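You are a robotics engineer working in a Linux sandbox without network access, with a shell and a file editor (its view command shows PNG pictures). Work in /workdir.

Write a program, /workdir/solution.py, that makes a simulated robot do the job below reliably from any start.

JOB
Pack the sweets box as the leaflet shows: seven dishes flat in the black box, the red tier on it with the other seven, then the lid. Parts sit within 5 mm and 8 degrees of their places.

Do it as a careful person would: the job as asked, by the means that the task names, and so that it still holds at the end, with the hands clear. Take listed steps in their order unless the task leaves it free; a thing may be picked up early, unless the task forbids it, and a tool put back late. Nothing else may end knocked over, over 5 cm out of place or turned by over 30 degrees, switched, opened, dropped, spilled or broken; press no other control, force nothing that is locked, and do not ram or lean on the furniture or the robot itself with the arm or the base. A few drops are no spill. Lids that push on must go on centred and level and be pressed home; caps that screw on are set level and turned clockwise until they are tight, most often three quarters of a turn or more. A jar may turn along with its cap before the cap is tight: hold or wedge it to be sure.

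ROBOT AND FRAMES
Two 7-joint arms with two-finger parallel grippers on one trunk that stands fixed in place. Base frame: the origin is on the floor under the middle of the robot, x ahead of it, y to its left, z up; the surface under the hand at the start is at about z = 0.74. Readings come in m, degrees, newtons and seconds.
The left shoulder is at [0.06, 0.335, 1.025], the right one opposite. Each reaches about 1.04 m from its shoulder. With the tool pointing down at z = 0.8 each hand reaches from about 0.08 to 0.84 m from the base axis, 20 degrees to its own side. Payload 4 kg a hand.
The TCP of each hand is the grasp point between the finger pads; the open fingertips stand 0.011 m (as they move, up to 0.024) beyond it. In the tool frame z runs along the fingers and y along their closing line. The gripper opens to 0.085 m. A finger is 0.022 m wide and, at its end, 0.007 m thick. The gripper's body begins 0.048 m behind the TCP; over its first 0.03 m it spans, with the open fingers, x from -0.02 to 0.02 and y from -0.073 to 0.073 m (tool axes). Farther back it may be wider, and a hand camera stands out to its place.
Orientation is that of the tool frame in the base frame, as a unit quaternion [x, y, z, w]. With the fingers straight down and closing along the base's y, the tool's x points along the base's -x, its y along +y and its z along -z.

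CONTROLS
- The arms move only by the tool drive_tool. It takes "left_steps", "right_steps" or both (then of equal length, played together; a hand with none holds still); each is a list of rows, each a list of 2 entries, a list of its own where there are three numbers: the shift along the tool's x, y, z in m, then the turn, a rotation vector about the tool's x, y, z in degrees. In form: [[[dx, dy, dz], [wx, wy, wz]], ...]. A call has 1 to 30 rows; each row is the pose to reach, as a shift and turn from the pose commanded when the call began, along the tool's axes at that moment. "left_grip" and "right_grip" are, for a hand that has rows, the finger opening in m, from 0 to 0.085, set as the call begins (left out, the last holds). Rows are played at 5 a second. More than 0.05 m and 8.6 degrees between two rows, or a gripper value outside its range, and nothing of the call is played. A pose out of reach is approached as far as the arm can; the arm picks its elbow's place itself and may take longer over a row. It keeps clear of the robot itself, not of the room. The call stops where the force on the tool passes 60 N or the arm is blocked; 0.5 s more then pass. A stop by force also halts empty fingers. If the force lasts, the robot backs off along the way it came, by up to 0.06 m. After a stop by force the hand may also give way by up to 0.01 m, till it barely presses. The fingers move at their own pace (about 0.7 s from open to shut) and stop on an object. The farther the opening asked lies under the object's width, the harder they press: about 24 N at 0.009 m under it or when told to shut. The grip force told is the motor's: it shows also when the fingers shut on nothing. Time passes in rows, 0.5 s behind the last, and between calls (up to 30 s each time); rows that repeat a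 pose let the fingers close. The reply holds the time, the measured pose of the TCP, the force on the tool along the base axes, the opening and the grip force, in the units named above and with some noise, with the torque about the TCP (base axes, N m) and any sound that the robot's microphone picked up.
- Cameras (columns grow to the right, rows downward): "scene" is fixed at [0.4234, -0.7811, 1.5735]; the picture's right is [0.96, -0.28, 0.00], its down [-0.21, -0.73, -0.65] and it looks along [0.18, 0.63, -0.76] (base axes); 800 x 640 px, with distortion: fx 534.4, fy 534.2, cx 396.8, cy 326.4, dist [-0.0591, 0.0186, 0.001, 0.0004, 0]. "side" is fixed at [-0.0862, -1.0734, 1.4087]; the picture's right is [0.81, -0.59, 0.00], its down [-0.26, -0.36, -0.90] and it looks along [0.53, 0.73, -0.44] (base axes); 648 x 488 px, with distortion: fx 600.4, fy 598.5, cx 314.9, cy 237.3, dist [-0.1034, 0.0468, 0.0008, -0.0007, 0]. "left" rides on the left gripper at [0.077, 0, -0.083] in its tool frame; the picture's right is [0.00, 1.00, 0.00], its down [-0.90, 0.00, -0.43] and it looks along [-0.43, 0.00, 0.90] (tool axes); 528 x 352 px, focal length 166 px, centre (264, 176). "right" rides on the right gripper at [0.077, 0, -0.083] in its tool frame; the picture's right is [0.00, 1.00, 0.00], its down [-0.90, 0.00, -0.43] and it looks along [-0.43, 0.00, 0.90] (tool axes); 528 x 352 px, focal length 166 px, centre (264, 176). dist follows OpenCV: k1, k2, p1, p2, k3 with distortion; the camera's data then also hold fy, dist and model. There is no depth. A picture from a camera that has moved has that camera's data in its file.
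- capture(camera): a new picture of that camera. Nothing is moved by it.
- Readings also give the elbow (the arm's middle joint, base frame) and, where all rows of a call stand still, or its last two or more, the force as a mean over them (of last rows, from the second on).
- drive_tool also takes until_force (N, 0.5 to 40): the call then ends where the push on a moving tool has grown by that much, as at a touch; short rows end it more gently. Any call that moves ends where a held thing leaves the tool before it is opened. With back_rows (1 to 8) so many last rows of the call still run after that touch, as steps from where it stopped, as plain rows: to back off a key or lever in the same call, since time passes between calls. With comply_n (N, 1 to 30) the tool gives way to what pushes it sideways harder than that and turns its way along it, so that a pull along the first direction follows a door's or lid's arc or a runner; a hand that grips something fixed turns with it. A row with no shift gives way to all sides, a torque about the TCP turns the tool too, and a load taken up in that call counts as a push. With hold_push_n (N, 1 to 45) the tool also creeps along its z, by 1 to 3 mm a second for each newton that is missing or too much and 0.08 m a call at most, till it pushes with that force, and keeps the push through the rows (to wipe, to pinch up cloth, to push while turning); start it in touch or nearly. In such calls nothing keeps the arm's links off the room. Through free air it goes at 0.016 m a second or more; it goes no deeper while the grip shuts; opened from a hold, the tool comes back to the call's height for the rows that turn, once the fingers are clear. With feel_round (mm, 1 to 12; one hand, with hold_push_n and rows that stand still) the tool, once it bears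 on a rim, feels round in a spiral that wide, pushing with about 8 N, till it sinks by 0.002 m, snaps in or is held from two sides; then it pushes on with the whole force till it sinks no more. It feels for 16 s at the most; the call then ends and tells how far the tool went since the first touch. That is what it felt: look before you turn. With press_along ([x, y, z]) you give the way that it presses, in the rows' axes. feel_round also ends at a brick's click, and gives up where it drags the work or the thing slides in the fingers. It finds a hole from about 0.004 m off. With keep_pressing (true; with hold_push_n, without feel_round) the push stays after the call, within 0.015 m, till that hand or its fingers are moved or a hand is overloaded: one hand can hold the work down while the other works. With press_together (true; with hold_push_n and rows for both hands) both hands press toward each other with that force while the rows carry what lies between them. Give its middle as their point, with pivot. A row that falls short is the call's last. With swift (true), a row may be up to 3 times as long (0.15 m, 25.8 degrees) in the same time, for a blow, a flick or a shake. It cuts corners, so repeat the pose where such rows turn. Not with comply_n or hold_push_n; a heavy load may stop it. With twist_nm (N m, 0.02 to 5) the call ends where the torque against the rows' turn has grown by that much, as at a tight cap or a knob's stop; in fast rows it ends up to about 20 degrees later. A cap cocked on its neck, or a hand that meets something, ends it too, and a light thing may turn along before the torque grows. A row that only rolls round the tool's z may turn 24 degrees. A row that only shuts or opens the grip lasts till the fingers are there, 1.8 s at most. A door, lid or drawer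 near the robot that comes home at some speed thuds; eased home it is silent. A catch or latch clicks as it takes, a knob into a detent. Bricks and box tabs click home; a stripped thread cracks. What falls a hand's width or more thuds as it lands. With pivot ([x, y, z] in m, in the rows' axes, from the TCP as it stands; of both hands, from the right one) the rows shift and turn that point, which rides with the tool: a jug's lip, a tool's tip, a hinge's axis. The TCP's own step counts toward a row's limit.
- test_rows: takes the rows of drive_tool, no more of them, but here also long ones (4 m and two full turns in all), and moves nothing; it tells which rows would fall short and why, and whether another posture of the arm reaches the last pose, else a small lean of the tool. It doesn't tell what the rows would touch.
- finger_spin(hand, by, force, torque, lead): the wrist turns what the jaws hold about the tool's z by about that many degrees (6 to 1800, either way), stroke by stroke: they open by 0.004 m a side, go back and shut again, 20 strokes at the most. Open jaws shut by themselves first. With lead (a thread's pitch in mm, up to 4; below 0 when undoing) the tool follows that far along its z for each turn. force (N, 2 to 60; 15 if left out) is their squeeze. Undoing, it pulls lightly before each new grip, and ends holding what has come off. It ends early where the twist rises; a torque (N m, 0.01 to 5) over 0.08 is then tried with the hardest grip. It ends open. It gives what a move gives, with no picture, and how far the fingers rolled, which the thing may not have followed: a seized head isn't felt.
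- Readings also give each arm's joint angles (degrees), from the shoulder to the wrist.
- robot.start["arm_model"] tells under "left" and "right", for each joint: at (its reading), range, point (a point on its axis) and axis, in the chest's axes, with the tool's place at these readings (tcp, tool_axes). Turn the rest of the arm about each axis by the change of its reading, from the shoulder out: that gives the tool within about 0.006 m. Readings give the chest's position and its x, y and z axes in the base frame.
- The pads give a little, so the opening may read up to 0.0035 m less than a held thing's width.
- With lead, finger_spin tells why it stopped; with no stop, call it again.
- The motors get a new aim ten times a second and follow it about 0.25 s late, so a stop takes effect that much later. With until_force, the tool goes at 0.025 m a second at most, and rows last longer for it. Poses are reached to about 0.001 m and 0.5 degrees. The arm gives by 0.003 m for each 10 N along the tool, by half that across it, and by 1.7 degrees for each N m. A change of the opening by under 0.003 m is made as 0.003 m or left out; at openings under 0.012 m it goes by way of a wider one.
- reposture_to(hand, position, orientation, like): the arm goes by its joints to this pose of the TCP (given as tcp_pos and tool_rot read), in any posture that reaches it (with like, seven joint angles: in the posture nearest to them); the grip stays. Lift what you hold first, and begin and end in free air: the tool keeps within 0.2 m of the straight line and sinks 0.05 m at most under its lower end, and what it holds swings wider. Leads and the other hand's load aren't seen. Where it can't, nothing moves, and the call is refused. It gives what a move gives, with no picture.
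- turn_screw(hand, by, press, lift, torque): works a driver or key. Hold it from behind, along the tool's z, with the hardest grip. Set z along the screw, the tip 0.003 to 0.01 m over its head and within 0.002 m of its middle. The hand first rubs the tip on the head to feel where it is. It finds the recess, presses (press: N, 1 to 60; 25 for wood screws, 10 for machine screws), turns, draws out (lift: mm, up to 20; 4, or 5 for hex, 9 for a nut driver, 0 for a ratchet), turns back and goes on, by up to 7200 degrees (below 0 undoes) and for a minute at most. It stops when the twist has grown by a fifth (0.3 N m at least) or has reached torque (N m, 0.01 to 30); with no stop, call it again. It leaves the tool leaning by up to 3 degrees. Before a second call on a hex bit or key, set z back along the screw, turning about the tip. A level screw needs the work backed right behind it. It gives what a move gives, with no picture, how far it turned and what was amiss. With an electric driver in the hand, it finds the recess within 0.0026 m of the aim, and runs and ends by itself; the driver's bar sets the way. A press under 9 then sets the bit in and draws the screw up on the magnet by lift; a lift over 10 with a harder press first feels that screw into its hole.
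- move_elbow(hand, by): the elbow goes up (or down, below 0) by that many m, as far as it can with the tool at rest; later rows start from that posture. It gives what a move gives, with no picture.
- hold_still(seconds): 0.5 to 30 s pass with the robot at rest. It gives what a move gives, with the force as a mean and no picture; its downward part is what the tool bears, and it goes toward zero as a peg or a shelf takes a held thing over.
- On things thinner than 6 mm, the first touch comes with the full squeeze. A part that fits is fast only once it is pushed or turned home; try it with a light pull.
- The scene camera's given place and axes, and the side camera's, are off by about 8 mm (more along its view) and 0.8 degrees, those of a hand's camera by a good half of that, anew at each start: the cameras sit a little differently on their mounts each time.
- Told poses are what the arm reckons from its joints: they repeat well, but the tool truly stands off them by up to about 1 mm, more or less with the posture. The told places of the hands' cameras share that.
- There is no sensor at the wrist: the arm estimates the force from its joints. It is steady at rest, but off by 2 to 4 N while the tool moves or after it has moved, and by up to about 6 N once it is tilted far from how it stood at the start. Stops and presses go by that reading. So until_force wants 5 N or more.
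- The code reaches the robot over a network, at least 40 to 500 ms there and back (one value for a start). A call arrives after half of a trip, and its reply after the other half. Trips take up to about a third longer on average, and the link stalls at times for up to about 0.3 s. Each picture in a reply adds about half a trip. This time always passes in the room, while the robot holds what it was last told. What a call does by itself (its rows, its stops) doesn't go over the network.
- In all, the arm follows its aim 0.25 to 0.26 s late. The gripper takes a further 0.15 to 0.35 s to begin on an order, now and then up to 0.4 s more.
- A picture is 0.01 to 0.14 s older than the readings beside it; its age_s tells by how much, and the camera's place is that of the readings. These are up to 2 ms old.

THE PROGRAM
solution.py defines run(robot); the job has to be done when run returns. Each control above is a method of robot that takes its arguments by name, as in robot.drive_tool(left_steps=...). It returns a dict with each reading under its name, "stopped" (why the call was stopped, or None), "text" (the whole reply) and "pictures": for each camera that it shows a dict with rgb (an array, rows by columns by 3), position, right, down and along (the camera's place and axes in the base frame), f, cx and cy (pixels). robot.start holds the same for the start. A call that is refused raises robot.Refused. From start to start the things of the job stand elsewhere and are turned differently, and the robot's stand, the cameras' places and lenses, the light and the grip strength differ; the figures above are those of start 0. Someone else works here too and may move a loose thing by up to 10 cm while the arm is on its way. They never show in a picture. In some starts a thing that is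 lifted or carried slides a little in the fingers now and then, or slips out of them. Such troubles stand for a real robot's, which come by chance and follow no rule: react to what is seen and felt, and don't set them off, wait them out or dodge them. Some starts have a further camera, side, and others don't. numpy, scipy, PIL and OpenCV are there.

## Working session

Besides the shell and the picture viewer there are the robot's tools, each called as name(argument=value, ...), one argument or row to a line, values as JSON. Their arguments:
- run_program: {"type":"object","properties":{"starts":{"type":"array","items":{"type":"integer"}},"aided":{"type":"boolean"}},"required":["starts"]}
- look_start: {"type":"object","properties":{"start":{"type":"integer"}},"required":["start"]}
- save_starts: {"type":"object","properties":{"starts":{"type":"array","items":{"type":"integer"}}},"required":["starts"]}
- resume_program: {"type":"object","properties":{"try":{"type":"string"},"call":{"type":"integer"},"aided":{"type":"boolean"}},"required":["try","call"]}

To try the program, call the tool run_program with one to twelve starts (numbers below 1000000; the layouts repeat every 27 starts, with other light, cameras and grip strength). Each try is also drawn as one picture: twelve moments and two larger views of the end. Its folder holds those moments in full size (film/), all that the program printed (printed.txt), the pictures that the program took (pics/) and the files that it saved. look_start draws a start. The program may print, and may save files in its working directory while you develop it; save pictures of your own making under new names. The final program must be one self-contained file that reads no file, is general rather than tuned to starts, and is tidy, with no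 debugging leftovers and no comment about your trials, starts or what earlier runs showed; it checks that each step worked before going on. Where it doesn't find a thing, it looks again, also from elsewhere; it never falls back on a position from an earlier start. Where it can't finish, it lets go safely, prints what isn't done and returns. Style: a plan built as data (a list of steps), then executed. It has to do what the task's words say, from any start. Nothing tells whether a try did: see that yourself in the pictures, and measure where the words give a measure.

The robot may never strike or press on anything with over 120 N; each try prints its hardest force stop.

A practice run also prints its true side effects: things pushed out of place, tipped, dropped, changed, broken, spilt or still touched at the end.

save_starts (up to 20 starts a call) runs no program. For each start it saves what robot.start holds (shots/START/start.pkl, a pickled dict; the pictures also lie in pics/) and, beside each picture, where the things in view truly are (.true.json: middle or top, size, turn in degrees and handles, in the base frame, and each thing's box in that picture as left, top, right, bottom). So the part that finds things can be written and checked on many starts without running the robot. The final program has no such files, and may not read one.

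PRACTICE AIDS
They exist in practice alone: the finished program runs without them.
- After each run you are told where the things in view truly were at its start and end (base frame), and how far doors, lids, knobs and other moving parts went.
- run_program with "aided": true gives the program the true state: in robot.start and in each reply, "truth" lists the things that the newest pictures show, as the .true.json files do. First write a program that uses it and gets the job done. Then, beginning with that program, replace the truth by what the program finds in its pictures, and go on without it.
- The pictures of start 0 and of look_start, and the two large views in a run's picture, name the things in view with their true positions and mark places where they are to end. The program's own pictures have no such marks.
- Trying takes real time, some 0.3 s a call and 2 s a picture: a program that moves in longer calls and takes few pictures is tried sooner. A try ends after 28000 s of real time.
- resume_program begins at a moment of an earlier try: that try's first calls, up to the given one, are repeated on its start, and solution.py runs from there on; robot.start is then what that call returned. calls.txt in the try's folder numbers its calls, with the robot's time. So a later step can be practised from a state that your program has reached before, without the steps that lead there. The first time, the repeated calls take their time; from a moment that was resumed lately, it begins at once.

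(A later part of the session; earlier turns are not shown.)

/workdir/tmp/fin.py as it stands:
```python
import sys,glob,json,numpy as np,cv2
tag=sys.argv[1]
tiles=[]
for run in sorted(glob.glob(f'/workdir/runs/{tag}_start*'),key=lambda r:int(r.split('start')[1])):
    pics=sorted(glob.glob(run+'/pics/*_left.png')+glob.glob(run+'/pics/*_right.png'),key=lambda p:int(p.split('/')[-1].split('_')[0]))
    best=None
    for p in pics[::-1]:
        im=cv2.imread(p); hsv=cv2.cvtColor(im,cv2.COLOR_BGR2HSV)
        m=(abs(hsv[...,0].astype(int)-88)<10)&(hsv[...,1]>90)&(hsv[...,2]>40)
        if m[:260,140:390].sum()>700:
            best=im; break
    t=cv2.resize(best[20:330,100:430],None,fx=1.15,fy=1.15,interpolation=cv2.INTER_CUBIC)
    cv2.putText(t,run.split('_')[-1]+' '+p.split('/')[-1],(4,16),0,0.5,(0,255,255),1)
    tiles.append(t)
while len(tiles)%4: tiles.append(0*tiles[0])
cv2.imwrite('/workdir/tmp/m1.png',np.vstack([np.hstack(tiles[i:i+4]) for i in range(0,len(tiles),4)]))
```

View /workdir/tmp/m1.png

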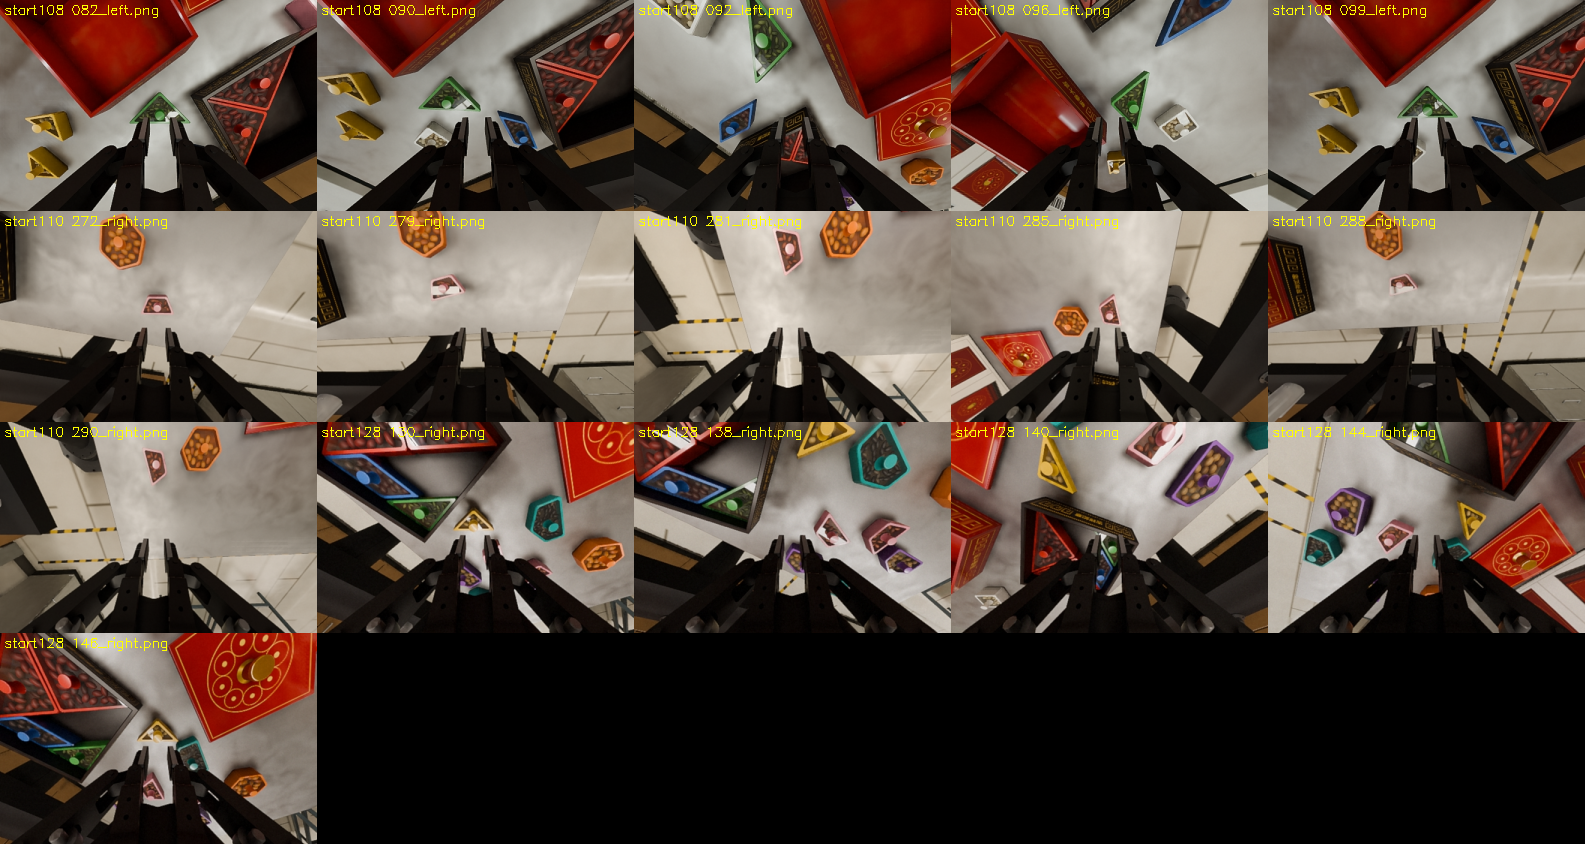

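run_program(
  starts=[339,340,342,343,345,346,348,349],
  aided=false,
)

```text
start 339: the program ran to its end; ended at 1086 s after 457 calls; force stops 0; side effects: none; picture: runs/028_start339/film.png
truly, at the start (base frame, m): sweets box middle [0.531, -0.102, 0.769], turned -175.0 degrees; upper tier middle [0.824, 0.047, 0.772], turned -83.0 degrees; sweets box lid middle [0.831, -0.25, 0.759], turned -91.0 degrees; red red date dish middle [0.592, 0.304, 0.762], turned -1.0 degrees; red red date dish middle [0.485, 0.22, 0.762], turned 90.0 degrees; green pumpkin seed dish middle [0.629, 0.118, 0.762], turned 10.0 degrees; blue dried plum dish middle [0.501, 0.074, 0.762], turned -2.0 degrees; white lotus seed dish middle [0.643, 0.22, 0.762], turned -1.0 degrees; yellow candied ginger dish middle [0.482, 0.423, 0.762], turned -175.0 degrees; yellow candied ginger dish middle [0.736, 0.359, 0.762], turned 95.0 degrees; teal melon seed dish middle [0.524, -0.431, 0.762], turned 69.0 degrees; teal melon seed dish middle [0.787, -0.424, 0.762], turned -59.0 degrees; purple longan dish middle [0.643, -0.423, 0.762], turned -163.0 degrees; purple longan dish middle [0.494, -0.268, 0.762], turned 1.0 degrees; pink peanut dish middle [0.515, -0.551, 0.762], turned 5.0 degrees; pink peanut dish middle [0.68, -0.131, 0.762], turned -78.0 degrees
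truly, at the end (base frame, m): sweets box middle [0.533, -0.102, 0.769], turned -175.0 degrees; upper tier middle [0.533, -0.102, 0.824], turned -85.0 degrees; sweets box lid middle [0.533, -0.103, 0.869], turned -85.0 degrees; red red date dish middle [0.577, -0.098, 0.768], turned -85.0 degrees; red red date dish middle [0.53, -0.059, 0.768], turned 4.0 degrees; green pumpkin seed dish middle [0.492, -0.15, 0.768], turned -85.0 degrees; blue dried plum dish middle [0.467, -0.086, 0.768], turned 94.0 degrees; white lotus seed dish middle [0.536, -0.145, 0.768], turned 4.0 degrees; yellow candied ginger dish middle [0.51, -0.104, 0.768], turned -85.0 degrees; yellow candied ginger dish middle [0.58, -0.164, 0.768], turned 4.0 degrees; teal melon seed dish middle [0.579, -0.154, 0.826], turned -85.0 degrees; teal melon seed dish middle [0.486, -0.05, 0.826], turned 95.0 degrees; purple longan dish middle [0.571, -0.043, 0.826], turned -86.0 degrees; purple longan dish middle [0.495, -0.159, 0.826], turned 95.0 degrees; pink peanut dish middle [0.596, -0.097, 0.826], turned -85.0 degrees; pink peanut dish middle [0.471, -0.107, 0.826], turned 94.0 degrees
move the green part: the left arm was stopped in row 6 (left hand): the held thing left the tool; the commanded pose is now the measured one
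move the pink part: the right arm was stopped in row 7 (right hand): the held thing left the tool; the commanded pose is now the measured one
move the pink part: the right arm was stopped in row 8 (right hand): the held thing left the tool; the commanded pose is now the measured one
move the pink part: the right arm was stopped in row 6 (right hand): the held thing left the tool; the commanded pose is now the measured one
move the pink part: the right arm was stopped in row 15 (right hand): the held thing left the tool; the commanded pose is now the measured one
move the lid part: the right arm was stopped in row 8 (right hand): the held thing left the tool; the commanded pose is now the measured one
move the lid part: the right arm was stopped in row 6 (right hand): the held thing left the tool; the commanded pose is now the measured one
The box is packed.

start 340: the program ran to its end; ended at 655 s after 294 calls; force stops 0; side effects: none; picture: runs/028_start340/film.png
truly, at the start (base frame, m): sweets box middle [0.574, 0.038, 0.769], turned -97.0 degrees; upper tier middle [0.853, 0.1, 0.772], turned -96.0 degrees; sweets box lid middle [0.775, -0.127, 0.759], turned 3.0 degrees; red red date dish middle [0.609, 0.377, 0.762], turned -3.0 degrees; red red date dish middle [0.509, 0.312, 0.762], turned 90.0 degrees; green pumpkin seed dish middle [0.769, 0.386, 0.762], turned -148.0 degrees; blue dried plum dish middle [0.556, 0.187, 0.762], turned -7.0 degrees; white lotus seed dish middle [0.713, 0.243, 0.762], turned -4.0 degrees; yellow candied ginger dish middle [0.527, 0.492, 0.762], turned -25.0 degrees; yellow candied ginger dish middle [0.84, 0.265, 0.762], turned -39.0 degrees; teal melon seed dish middle [0.465, -0.328,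 0.762], turned 25.0 degrees; teal melon seed dish middle [0.719, -0.343, 0.762], turned -180.0 degrees; purple longan dish middle [0.698, -0.467, 0.762], turned -149.0 degrees; purple longan dish middle [0.445, -0.152, 0.762], turned 42.0 degrees; pink peanut dish middle [0.581, -0.473, 0.762], turned -112.0 degrees; pink peanut dish middle [0.602, -0.121, 0.762], turned 16.0 degrees
truly, at the end (base frame, m): sweets box middle [0.575, 0.038, 0.769], turned -97.0 degrees; upper tier middle [0.576, 0.038, 0.824], turned 173.0 degrees; sweets box lid middle [0.576, 0.038, 0.869], turned -7.0 degrees; red red date dish middle [0.62, 0.032, 0.768], turned -97.0 degrees; red red date dish middle [0.581, 0.081, 0.768], turned -7.0 degrees; green pumpkin seed dish middle [0.526, -0.001, 0.768], turned -97.0 degrees; blue dried plum dish middle [0.515, 0.066, 0.768], turned 83.0 degrees; white lotus seed dish middle [0.57, -0.004, 0.768], turned -7.0 degrees; yellow candied ginger dish middle [0.61, -0.032, 0.768], turned -7.0 degrees; yellow candied ginger dish middle [0.553, 0.04, 0.768], turned -97.0 degrees; teal melon seed dish middle [0.54, 0.099, 0.826], turned 83.0 degrees; teal melon seed dish middle [0.611, -0.021, 0.826], turned -95.0 degrees; purple longan dish middle [0.528, -0.011, 0.826], turned 84.0 degrees; purple longan dish middle [0.625, 0.087, 0.826], turned -97.0 degrees; pink peanut dish middle [0.639, 0.031, 0.826], turned -97.0 degrees; pink peanut dish middle [0.514, 0.046, 0.826], turned 83.0 degrees
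move the green part: the left arm was stopped in row 6 (left hand): the held thing left the tool; the commanded pose is now the measured one
move the tier part: the left arm was stopped in row 6 (left hand): the held thing left the tool; the commanded pose is now the measured one
The box is packed.

start 342: the program ran to its end; ended at 751 s after 315 calls; force stops 0; side effects: none; picture: runs/028_start342/film.png
truly, at the start (base frame, m): sweets box middle [0.546, -0.211, 0.769], turned -103.0 degrees; upper tier middle [0.853, -0.146, 0.772], turned 71.0 degrees; sweets box lid middle [0.772, -0.388, 0.759], turned -84.0 degrees; red red date dish middle [0.731, 0.195, 0.762], turned -91.0 degrees; red red date dish middle [0.526, 0.068, 0.762], turned 87.0 degrees; green pumpkin seed dish middle [0.684, -0.069, 0.762], turned -13.0 degrees; blue dried plum dish middle [0.555, -0.066, 0.762], turned -8.0 degrees; white lotus seed dish middle [0.705, 0.046, 0.762], turned -13.0 degrees; yellow candied ginger dish middle [0.608, 0.01, 0.762], turned -93.0 degrees; yellow candied ginger dish middle [0.821, 0.057, 0.762], turned 25.0 degrees; teal melon seed dish middle [0.429, -0.577, 0.762], turned 66.0 degrees; teal melon seed dish middle [0.705, -0.57, 0.762], turned 116.0 degrees; purple longan dish middle [0.559, -0.606, 0.762], turned -92.0 degrees; purple longan dish middle [0.425, -0.465, 0.762], turned -83.0 degrees; pink peanut dish middle [0.538, -0.467, 0.762], turned 145.0 degrees; pink peanut dish middle [0.526, -0.355, 0.762], turned 10.0 degrees
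truly, at the end (base frame, m): sweets box middle [0.547, -0.211, 0.769], turned -103.0 degrees; upper tier middle [0.547, -0.211, 0.824], turned 77.0 degrees; sweets box lid middle [0.547, -0.211, 0.869], turned -103.0 degrees; red red date dish middle [0.557, -0.167, 0.768], turned -13.0 degrees; red red date dish middle [0.59, -0.221, 0.768], turned -103.0 degrees; green pumpkin seed dish middle [0.493, -0.244, 0.768], turned -103.0 degrees; blue dried plum dish middle [0.489, -0.175, 0.768], turned 77.0 degrees; white lotus seed dish middle [0.538, -0.253, 0.768], turned -12.0 degrees; yellow candied ginger dish middle [0.573, -0.284, 0.768], turned -13.0 degrees; yellow candied ginger dish middle [0.525, -0.206, 0.768], turned -102.0 degrees; teal melon seed dish middle [0.518, -0.147, 0.826], turned 77.0 degrees; teal melon seed dish middle [0.577, -0.274, 0.826], turned -103.0 degrees; purple longan dish middle [0.602, -0.166, 0.826], turned -103.0 degrees; purple longan dish middle [0.493, -0.255, 0.826], turned 77.0 degrees; pink peanut dish middle [0.609, -0.223, 0.826], turned -103.0 degrees; pink peanut dish middle [0.486, -0.197, 0.826], turned 77.0 degrees
move the white part: it has been moved
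The box is packed.

start 343: the program ran to its end; ended at 745 s after 303 calls; force stops 0; side effects: none; picture: runs/028_start343/film.png
truly, at the start (base frame, m): sweets box middle [0.587, -0.04, 0.769], turned -103.0 degrees; upper tier middle [0.818, 0.126, 0.772], turned -93.0 degrees; sweets box lid middle [0.818, -0.166, 0.759], turned -99.0 degrees; red red date dish middle [0.615, 0.425, 0.762], turned 172.0 degrees; red red date dish middle [0.498, 0.222, 0.762], turned 88.0 degrees; green pumpkin seed dish middle [0.664, 0.132, 0.762], turned 3.0 degrees; blue dried plum dish middle [0.545, 0.11, 0.762], turned -1.0 degrees; white lotus seed dish middle [0.652, 0.258, 0.762], turned 13.0 degrees; yellow candied ginger dish middle [0.582, 0.177, 0.762], turned -6.0 degrees; yellow candied ginger dish middle [0.766, 0.284, 0.762], turned -7.0 degrees; teal melon seed dish middle [0.439, -0.493, 0.762], turned -87.0 degrees; teal melon seed dish middle [0.793, -0.337, 0.762], turned -45.0 degrees; purple longan dish middle [0.77, -0.488, 0.762], turned -108.0 degrees; purple longan dish middle [0.469, -0.26, 0.762], turned 154.0 degrees; pink peanut dish middle [0.525, -0.405, 0.762], turned 86.0 degrees; pink peanut dish middle [0.631, -0.207, 0.762], turned -10.0 degrees
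truly, at the end (base frame, m): sweets box middle [0.588, -0.04, 0.769], turned -103.0 degrees; upper tier middle [0.588, -0.04, 0.824], turned -103.0 degrees; sweets box lid middle [0.588, -0.04, 0.869], turned -103.0 degrees; red red date dish middle [0.631, -0.05, 0.768], turned -103.0 degrees; red red date dish middle [0.598, 0.002, 0.768], turned -13.0 degrees; green pumpkin seed dish middle [0.534, -0.074, 0.768], turned -103.0 degrees; blue dried plum dish middle [0.53, -0.004, 0.768], turned 78.0 degrees; white lotus seed dish middle [0.578, -0.082, 0.768], turned -13.0 degrees; yellow candied ginger dish middle [0.616, -0.114, 0.768], turned -13.0 degrees; yellow candied ginger dish middle [0.565, -0.035, 0.768], turned -103.0 degrees; teal melon seed dish middle [0.618, -0.103, 0.826], turned -103.0 degrees; teal melon seed dish middle [0.559, 0.024, 0.826], turned 77.0 degrees; purple longan dish middle [0.535, -0.083, 0.826], turned 77.0 degrees; purple longan dish middle [0.642, 0.004, 0.826], turned -103.0 degrees; pink peanut dish middle [0.526, -0.026, 0.826], turned 77.0 degrees; pink peanut dish middle [0.65, -0.054, 0.826], turned -103.0 degrees
The box is packed.

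start 345: the program ran to its end; ended at 693 s after 291 calls; force stops 0; side effects: none; picture: runs/028_start345/film.png
truly, at the start (base frame, m): sweets box middle [0.566, -0.023, 0.769], turned -87.0 degrees; upper tier middle [0.875, 0.083, 0.772], turned 10.0 degrees; sweets box lid middle [0.833, -0.209, 0.759], turned -95.0 degrees; red red date dish middle [0.658, 0.402, 0.762], turned -27.0 degrees; red red date dish middle [0.512, 0.25, 0.762], turned 84.0 degrees; green pumpkin seed dish middle [0.695, 0.131, 0.762], turned -1.0 degrees; blue dried plum dish middle [0.555, 0.117, 0.762], turned -5.0 degrees; white lotus seed dish middle [0.627, 0.241, 0.762], turned 2.0 degrees; yellow candied ginger dish middle [0.616, 0.181, 0.762], turned -9.0 degrees; yellow candied ginger dish middle [0.869, 0.288, 0.762], turned 42.0 degrees; teal melon seed dish middle [0.468, -0.473, 0.762], turned 81.0 degrees; teal melon seed dish middle [0.703, -0.413, 0.762], turned -67.0 degrees; purple longan dish middle [0.604, -0.514, 0.762], turned -78.0 degrees; purple longan dish middle [0.475, -0.231, 0.762], turned -93.0 degrees; pink peanut dish middle [0.69, -0.278, 0.762], turned -86.0 degrees; pink peanut dish middle [0.604, -0.22, 0.762], turned -8.0 degrees
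truly, at the end (base frame, m): sweets box middle [0.567, -0.023, 0.769], turned -88.0 degrees; upper tier middle [0.567, -0.023, 0.824], turned 3.0 degrees; sweets box lid middle [0.567, -0.023, 0.869], turned -88.0 degrees; red red date dish middle [0.611, -0.021, 0.768], turned -88.0 degrees; red red date dish middle [0.565, 0.021, 0.768], turned 2.0 degrees; green pumpkin seed dish middle [0.524, -0.07, 0.768], turned -88.0 degrees; blue dried plum dish middle [0.502, -0.004, 0.768], turned 93.0 degrees; white lotus seed dish middle [0.57, -0.066, 0.768], turned 3.0 degrees; yellow candied ginger dish middle [0.612, -0.087, 0.768], turned 3.0 degrees; yellow candied ginger dish middle [0.545, -0.024, 0.768], turned -88.0 degrees; teal melon seed dish middle [0.522, 0.03, 0.826], turned 93.0 degrees; teal melon seed dish middle [0.612, -0.076, 0.826], turned -87.0 degrees; purple longan dish middle [0.527, -0.079, 0.826], turned 93.0 degrees; purple longan dish middle [0.607, 0.034, 0.826], turned -87.0 degrees; pink peanut dish middle [0.63, -0.018, 0.826], turned -88.0 degrees; pink peanut dish middle [0.504, -0.026, 0.826], turned 93.0 degrees
move the white part: it has been moved
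move the white part: the left arm was stopped in row 11 (left hand): the held thing left the tool; the commanded pose is now the measured one
The box is packed.

start 346: the program ran to its end; ended at 733 s after 268 calls; force stops 0; side effects: none; picture: runs/028_start346/film.png
truly, at the start (base frame, m): sweets box middle [0.541, -0.014, 0.769], turned -92.0 degrees; upper tier middle [0.802, 0.083, 0.772], turned -78.0 degrees; sweets box lid middle [0.817, -0.236, 0.759], turned 10.0 degrees; red red date dish middle [0.61, 0.451, 0.762], turned -85.0 degrees; red red date dish middle [0.472, 0.288, 0.762], turned 82.0 degrees; green pumpkin seed dish middle [0.625, 0.154, 0.762], turned 8.0 degrees; blue dried plum dish middle [0.463, 0.147, 0.762], turned 12.0 degrees; white lotus seed dish middle [0.614, 0.274, 0.762], turned 13.0 degrees; yellow candied ginger dish middle [0.728, 0.407, 0.762], turned -107.0 degrees; yellow candied ginger dish middle [0.829, 0.261, 0.762], turned -156.0 degrees; teal melon seed dish middle [0.456, -0.481, 0.762], turned -1.0 degrees; teal melon seed dish middle [0.666, -0.247, 0.762], turned 0.0 degrees; purple longan dish middle [0.777, -0.445, 0.762], turned -39.0 degrees; purple longan dish middle [0.45, -0.206, 0.762], turned 131.0 degrees; pink peanut dish middle [0.556, -0.501, 0.762], turned -69.0 degrees; pink peanut dish middle [0.568, -0.182, 0.762], turned -146.0 degrees
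truly, at the end (base frame, m): sweets box middle [0.541, -0.014, 0.769], turned -91.0 degrees; upper tier middle [0.542, -0.014, 0.824], turned -91.0 degrees; sweets box lid middle [0.542, -0.013, 0.869], turned -2.0 degrees; red red date dish middle [0.586, -0.015, 0.768], turned -91.0 degrees; red red date dish middle [0.543, 0.03, 0.768], turned -1.0 degrees; green pumpkin seed dish middle [0.496, -0.058, 0.768], turned -91.0 degrees; blue dried plum dish middle [0.479, 0.01, 0.768], turned 89.0 degrees; white lotus seed dish middle [0.539, -0.057, 0.768], turned -1.0 degrees; yellow candied ginger dish middle [0.583, -0.08, 0.768], turned -2.0 degrees; yellow candied ginger dish middle [0.519, -0.013, 0.768], turned -91.0 degrees; teal melon seed dish middle [0.501, 0.043, 0.826], turned 88.0 degrees; teal melon seed dish middle [0.584, -0.07, 0.826], turned -91.0 degrees; purple longan dish middle [0.498, -0.067, 0.826], turned 88.0 degrees; purple longan dish middle [0.587, 0.041, 0.826], turned -91.0 degrees; pink peanut dish middle [0.605, -0.014, 0.826], turned -91.0 degrees; pink peanut dish middle [0.479, -0.012, 0.826], turned 89.0 degrees
The box is packed.

start 348: the program ran to its end; ended at 613 s after 262 calls; force stops 0; side effects: none; picture: runs/028_start348/film.png
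truly, at the start (base frame, m): sweets box middle [0.581, 0.03, 0.769], turned -84.0 degrees; upper tier middle [0.812, 0.143, 0.772], turned -99.0 degrees; sweets box lid middle [0.816, -0.094, 0.759], turned -94.0 degrees; red red date dish middle [0.571, 0.359, 0.762], turned -11.0 degrees; red red date dish middle [0.471, 0.312, 0.762], turned 90.0 degrees; green pumpkin seed dish middle [0.645, 0.19, 0.762], turned -2.0 degrees; blue dried plum dish middle [0.512, 0.183, 0.762], turned 1.0 degrees; white lotus seed dish middle [0.895, 0.311, 0.762], turned -177.0 degrees; yellow candied ginger dish middle [0.572, 0.261, 0.762], turned 4.0 degrees; yellow candied ginger dish middle [0.72, 0.336, 0.762], turned -151.0 degrees; teal melon seed dish middle [0.465, -0.312, 0.762], turned 95.0 degrees; teal melon seed dish middle [0.807, -0.278, 0.762], turned -3.0 degrees; purple longan dish middle [0.619, -0.426, 0.762], turned -152.0 degrees; purple longan dish middle [0.499, -0.188, 0.762], turned 50.0 degrees; pink peanut dish middle [0.501, -0.441, 0.762], turned 87.0 degrees; pink peanut dish middle [0.62, -0.143, 0.762], turned 96.0 degrees
truly, at the end (base frame, m): sweets box middle [0.582, 0.03, 0.769], turned -84.0 degrees; upper tier middle [0.582, 0.03, 0.824], turned -84.0 degrees; sweets box lid middle [0.582, 0.031, 0.869], turned -84.0 degrees; red red date dish middle [0.626, 0.035, 0.768], turned -84.0 degrees; red red date dish middle [0.578, 0.074, 0.768], turned 6.0 degrees; green pumpkin seed dish middle [0.543, -0.019, 0.768], turned -84.0 degrees; blue dried plum dish middle [0.517, 0.045, 0.768], turned 96.0 degrees; white lotus seed dish middle [0.587, -0.012, 0.768], turned 97.0 degrees; yellow candied ginger dish middle [0.632, -0.031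, 0.768], turned 6.0 degrees; yellow candied ginger dish middle [0.56, 0.027, 0.768], turned -84.0 degrees; teal melon seed dish middle [0.632, -0.02, 0.826], turned -84.0 degrees; teal melon seed dish middle [0.533, 0.081, 0.826], turned 96.0 degrees; purple longan dish middle [0.546, -0.029, 0.826], turned 96.0 degrees; purple longan dish middle [0.62, 0.09, 0.826], turned -84.0 degrees; pink peanut dish middle [0.645, 0.037, 0.826], turned -83.0 degrees; pink peanut dish middle [0.52, 0.026, 0.826], turned 96.0 degrees
The box is packed.

start 349: the program ran to its end; ended at 767 s after 282 calls; force stops 0; side effects: none; picture: runs/028_start349/film.png
truly, at the start (base frame, m): sweets box middle [0.587, 0.05, 0.769], turned 4.0 degrees; upper tier middle [0.856, 0.222, 0.772], turned -82.0 degrees; sweets box lid middle [0.875, -0.013, 0.759], turned -88.0 degrees; red red date dish middle [0.597, 0.397, 0.762], turned 2.0 degrees; red red date dish middle [0.489, 0.361, 0.762], turned 93.0 degrees; green pumpkin seed dish middle [0.67, 0.298, 0.762], turned 4.0 degrees; blue dried plum dish middle [0.533, 0.196, 0.762], turned -13.0 degrees; white lotus seed dish middle [0.668, 0.558, 0.762], turned -147.0 degrees; yellow candied ginger dish middle [0.581, 0.289, 0.762], turned -1.0 degrees; yellow candied ginger dish middle [0.763, 0.43, 0.762], turned 41.0 degrees; teal melon seed dish middle [0.492, -0.281, 0.762], turned 16.0 degrees; teal melon seed dish middle [0.723, -0.194, 0.762], turned 1.0 degrees; purple longan dish middle [0.899, -0.209, 0.762], turned -102.0 degrees; purple longan dish middle [0.503, -0.163, 0.762], turned 5.0 degrees; pink peanut dish middle [0.695, -0.333, 0.762], turned 173.0 degrees; pink peanut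 dish middle [0.591, -0.129, 0.762], turned -1.0 degrees
truly, at the end (base frame, m): sweets box middle [0.588, 0.05, 0.769], turned 4.0 degrees; upper tier middle [0.589, 0.049, 0.824], turned -86.0 degrees; sweets box lid middle [0.588, 0.049, 0.869], turned 4.0 degrees; red red date dish middle [0.633, 0.052, 0.768], turned -86.0 degrees; red red date dish middle [0.585, 0.093, 0.768], turned 4.0 degrees; green pumpkin seed dish middle [0.547, 0.002, 0.768], turned -86.0 degrees; blue dried plum dish middle [0.524, 0.067, 0.768], turned -86.0 degrees; white lotus seed dish middle [0.592, 0.006, 0.768], turned -176.0 degrees; yellow candied ginger dish middle [0.635, -0.013, 0.768], turned 4.0 degrees; yellow candied ginger dish middle [0.566, 0.05, 0.768], turned -86.0 degrees; teal melon seed dish middle [0.636, -0.003, 0.826], turned -86.0 degrees; teal melon seed dish middle [0.543, 0.101, 0.826], turned 94.0 degrees; purple longan dish middle [0.55, -0.009, 0.826], turned 94.0 degrees; purple longan dish middle [0.629, 0.106, 0.826], turned -86.0 degrees; pink peanut dish middle [0.527, 0.046, 0.826], turned 93.0 degrees; pink peanut dish middle [0.652, 0.053, 0.826], turned -86.0 degrees
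The box is packed.
```

```bash
cd /workdir; cat > tmp/t028.txt <<'EOF'
217:576 -21 -85;577 -21 -85;577 -21 -85;621 -18 -85;572 22 5;535 -70 -85;512 -5 95;581 -65 95;625 -82 5;554 -23 -85;623 -72 -85;529 30 95;615 38 -85;538 -79 95;514 -26 95;640 -15 -85
219:574 148 -76;575 148 -76;575 148 -76;618 159 -76;565 191 14;542 94 -76;507 154 104;585 106 14;631 94 14;552 142 -76;521 191 104;630 104 -76;546 84 104;604 212 -76;636 163 -77;513 133 104
220:546 26 -96;546 26 -96;547 25 174;590 21 -96;551 68 -6;497 -14 -96;485 54 84;541 -17 174;581 -44 -5;524 28 -95;509 85 84;583 -33 -96;595 77 -96;497 -24 84;609 21 -96;484 31 84
222:533 54 -90;534 54 -90;534 55 -90;578 54 -90;534 98 0;488 10 -90;469 76 -90;533 11 0;511 55 -90;576 -11 0;577 -1 -90;493 110 90;491 -1 90;577 109 -90;597 54 -90;471 54 90
223:586 -49 -80;587 -50 -80;588 -49 -80;630 -42 -80;580 -6 10;550 -101 -80;520 -39 100;594 -92 10;639 -107 10;564 -52 -80;639 -97 -80;535 -2 99;554 -110 99;620 12 -80;526 -59 100;650 -39 -80
225:613 -113 -84;614 -113 -84;614 -113 6;609 -68 6;657 -108 -84;574 -163 -84;547 -99 97;619 -156 94;664 -173 7;592 -115 -84;663 -163 -84;565 -62 96;577 -172 97;650 -53 -84;676 -103 -84;551 -120 96
226:511 -225 -21;511 -225 -110;511 -225 159;553 -241 -111;526 -184 -21;454 -251 -110;459 -183 -110;496 -267 -20;529 -302 -21;490 -217 -110;490 -159 70;533 -292 -110;570 -188 -111;452 -263 70;570 -247 -110;453 -203 69
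228:565 -242 -98;565 -241 -98;565 -241 81;571 -197 -8;609 -248 -99;516 -279 -98;505 -211 -98;559 -285 -8;598 -313 -8;543 -239 -98;532 -180 81;600 -302 -98;615 -193 -98;515 -289 81;628 -251 -99;504 -230 81
229:531 65 -84;531 66 -174;530 66 -84;575 69 -84;527 108 5;492 17 -84;466 80 96;535 22 6;580 4 6;509 63 -84;579 15 -84;483 117 96;495 8 96;568 124 -84;469 59 96;594 72 -84
339:533 -102 -175;533 -102 -85;533 -103 -85;577 -98 -85;530 -59 4;492 -150 -85;467 -86 94;536 -145 4;510 -104 -85;580 -164 4;579 -154 -85;486 -50 95;571 -43 -86;495 -159 95;596 -97 -85;471 -107 94
340:575 38 -97;576 38 173;576 38 -7;620 32 -97;581 81 -7;526 -1 -97;515 66 83;570 -4 -7;610 -32 -7;553 40 -97;540 99 83;611 -21 -95;528 -11 84;625 87 -97;639 31 -97;514 46 83
342:547 -211 -103;547 -211 77;547 -211 -103;557 -167 -13;590 -221 -103;493 -244 -103;489 -175 77;538 -253 -12;573 -284 -13;525 -206 -102;518 -147 77;577 -274 -103;602 -166 -103;493 -255 77;609 -223 -103;486 -197 77
343:588 -40 -103;588 -40 -103;588 -40 -103;631 -50 -103;598 2 -13;534 -74 -103;530 -4 78;578 -82 -13;616 -114 -13;565 -35 -103;618 -103 -103;559 24 77;535 -83 77;642 4 -103;526 -26 77;650 -54 -103
345:567 -23 -88;567 -23 3;567 -23 -88;611 -21 -88;565 21 2;524 -70 -88;502 -4 93;570 -66 3;612 -87 3;545 -24 -88;522 30 93;612 -76 -87;527 -79 93;607 34 -87;630 -18 -88;504 -26 93
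346:541 -14 -91;542 -14 -91;542 -13 -2;586 -15 -91;543 30 -1;496 -58 -91;479 10 89;539 -57 -1;583 -80 -2;519 -13 -91;501 43 88;584 -70 -91;498 -67 88;587 41 -91;605 -14 -91;479 -12 89
348:582 30 -84;582 30 -84;582 31 -84;626 35 -84;578 74 6;543 -19 -84;517 45 96;587 -12 97;632 -31 6;560 27 -84;632 -20 -84;533 81 96;546 -29 96;620 90 -84;645 37 -83;520 26 96
349:588 50 4;589 49 -86;588 49 4;633 52 -86;585 93 4;547 2 -86;524 67 -86;592 6 -176;635 -13 4;566 50 -86;636 -3 -86;543 101 94;550 -9 94;629 106 -86;527 46 93;652 53 -86
EOF
OMP_NUM_THREADS=1 python3 tmp/meas.py tmp/t028.txt; sed -i 's/fx=1.15,fy=1.15/fx=0.8,fy=0.8/; s/%4/%6/; s/i:i+4/i:i+6/; s/len(tiles),4/len(tiles),6/' tmp/fin.py; OMP_NUM_THREADS=1 python3 tmp/fin.py '02[78]'; cmp solution.py runs/028_start349/solution.py && cmp solution.py runs/026_start108/solution.py && echo same file; grep -c "left the tool" runs/02[678]_*/printed.txt | awk -F: '$2>0{n++; s+=$2} END{print "slips",s,"in",n,"tries"}'; grep -l "has been moved\|do not hold" runs/02[678]_*/printed.txt | wc -l; grep -n "#" solution.py; grep -n -i "start [0-9]\|earlier\|debug" solution.py
```

```text
217 dishes: worst 2.1 mm 0 deg | tier 1.0 mm 0 deg | lid 0.0 mm 0 deg
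219 dishes: worst 2.1 mm 1 deg | tier 1.0 mm 0 deg | lid 0.0 mm 0 deg
220 dishes: worst 1.8 mm 1 deg | tier 0.0 mm 0 deg | lid 1.4 mm 0 deg
222 dishes: worst 2.4 mm 0 deg | tier 1.0 mm 0 deg | lid 1.0 mm 0 deg
223 dishes: worst 2.3 mm 1 deg | tier 1.4 mm 0 deg | lid 1.4 mm 0 deg
225 dishes: worst 3.5 mm 2 deg | tier 1.0 mm 0 deg | lid 0.0 mm 0 deg
226 dishes: worst 1.9 mm 1 deg | tier 0.0 mm 1 deg | lid 0.0 mm 1 deg
228 dishes: worst 2.7 mm 1 deg | tier 1.0 mm 0 deg | lid 0.0 mm 1 deg
229 dishes: worst 1.4 mm 1 deg | tier 1.0 mm 0 deg | lid 1.0 mm 0 deg
339 dishes: worst 2.1 mm 1 deg | tier 0.0 mm 0 deg | lid 1.0 mm 0 deg
340 dishes: worst 2.2 mm 2 deg | tier 1.0 mm 0 deg | lid 0.0 mm 0 deg
342 dishes: worst 2.3 mm 1 deg | tier 0.0 mm 0 deg | lid 0.0 mm 0 deg
343 dishes: worst 2.0 mm 1 deg | tier 0.0 mm 0 deg | lid 0.0 mm 0 deg
345 dishes: worst 2.0 mm 1 deg | tier 0.0 mm 1 deg | lid 0.0 mm 1 deg
346 dishes: worst 2.5 mm 1 deg | tier 1.0 mm 0 deg | lid 1.0 mm 1 deg
348 dishes: worst 2.7 mm 1 deg | tier 0.0 mm 0 deg | lid 1.0 mm 0 deg
349 dishes: worst 2.2 mm 1 deg | tier 1.4 mm 0 deg | lid 1.0 mm 0 deg
same file
slips 21 in 10 tries
9
17:# ---------------------------------------------------------------- rigid motions
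87:# ---------------------------------------------------------------- the parts and the leaflet
334:# ---------------------------------------------------------------- the gripper
362:# ---------------------------------------------------------------- seeing
761:# ---------------------------------------------------------------- seeing a part that lies anyhow
902:# ---------------------------------------------------------------- the arms
1075:# ---------------------------------------------------------------- finding the parts
1356:# ---------------------------------------------------------------- choosing a grasp
1533:# ---------------------------------------------------------------- standing a fallen part up
1656:# ---------------------------------------------------------------- the job
1701:    # ---- getting about
1749:    # ---- finding
1810:    # ---- picking and placing
```

View /workdir/tmp/m1.png

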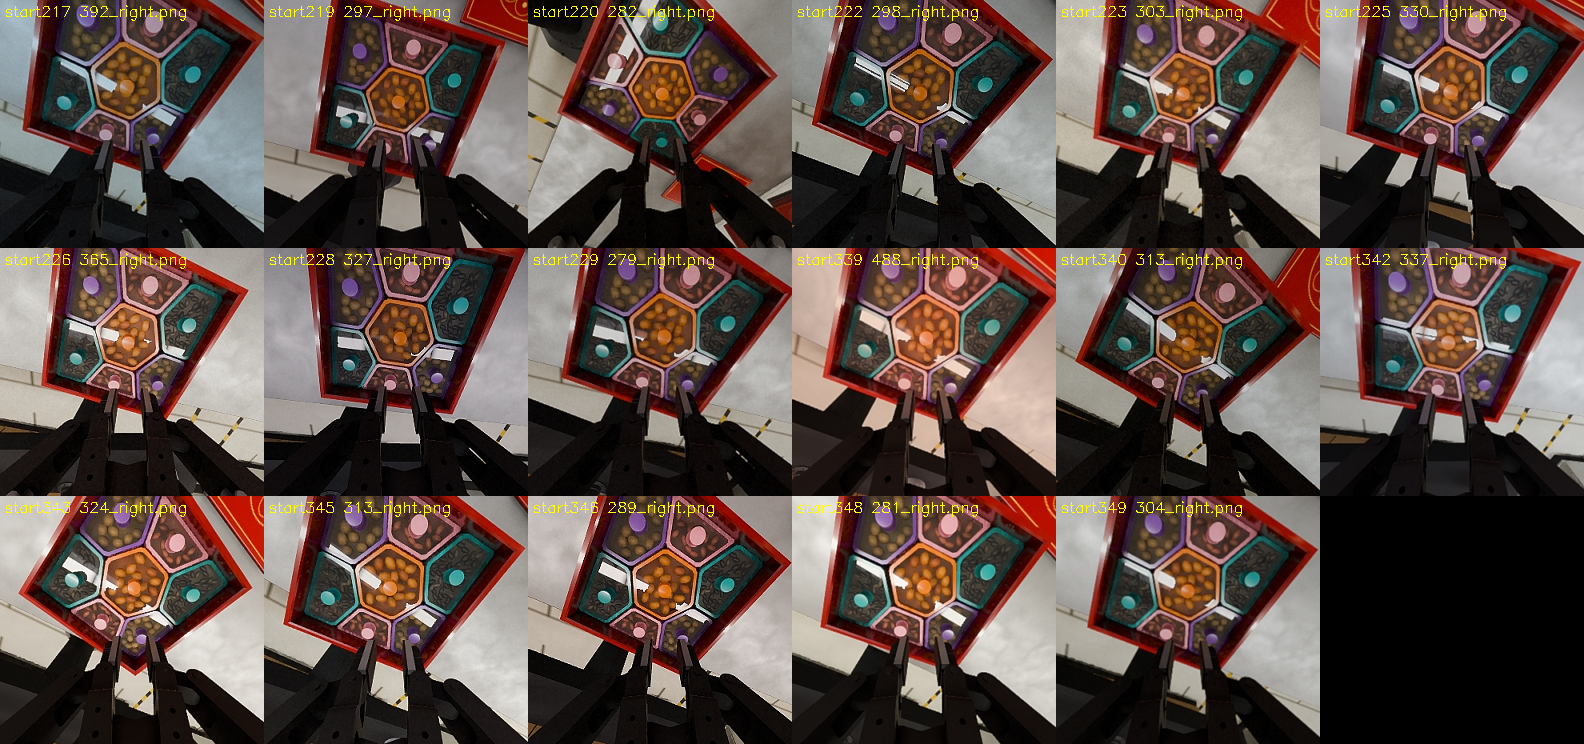

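View /workdir/runs/028_start339/film.png

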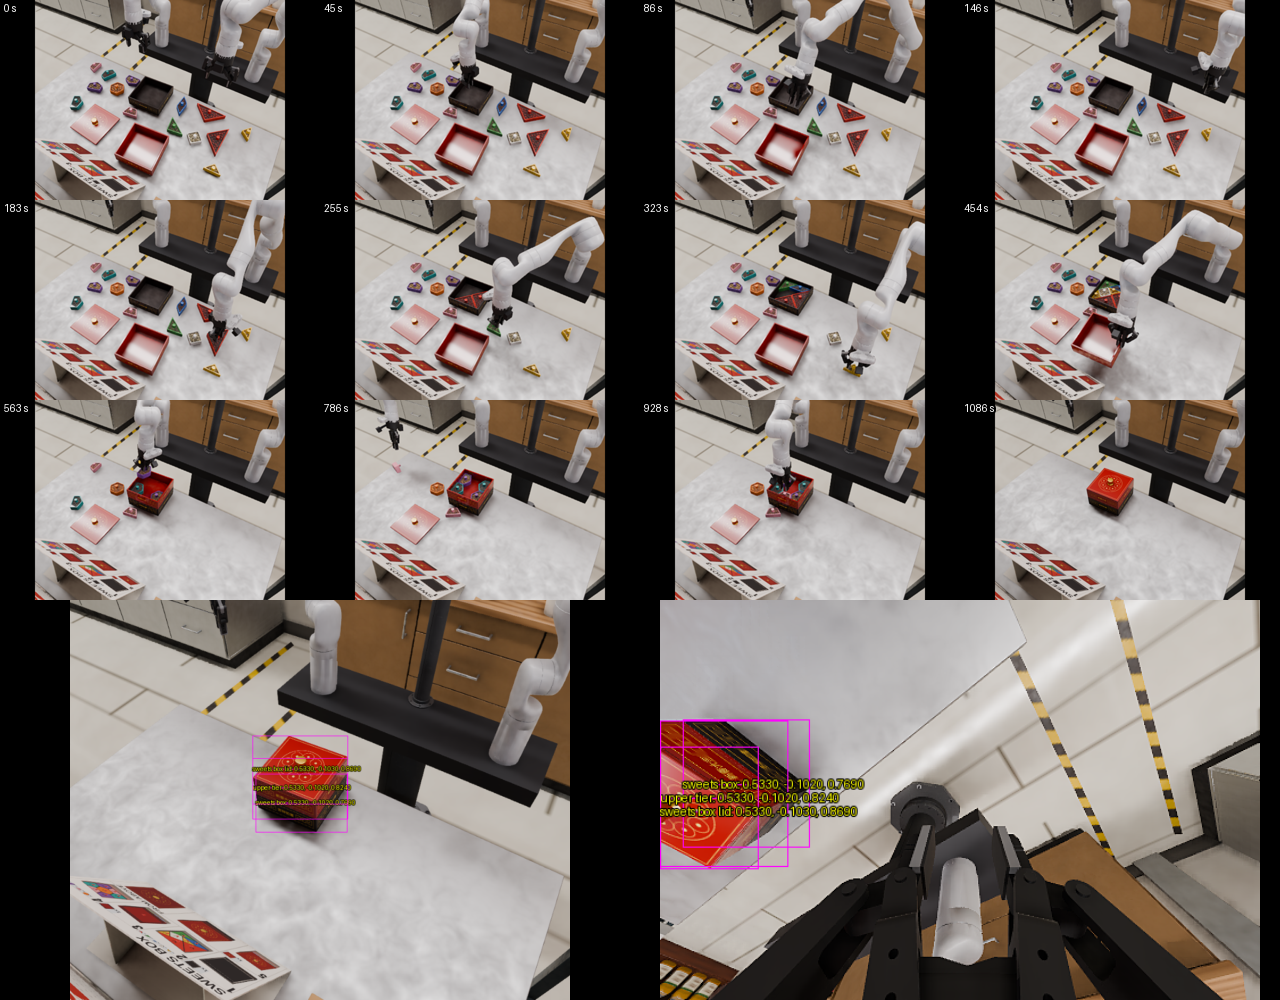

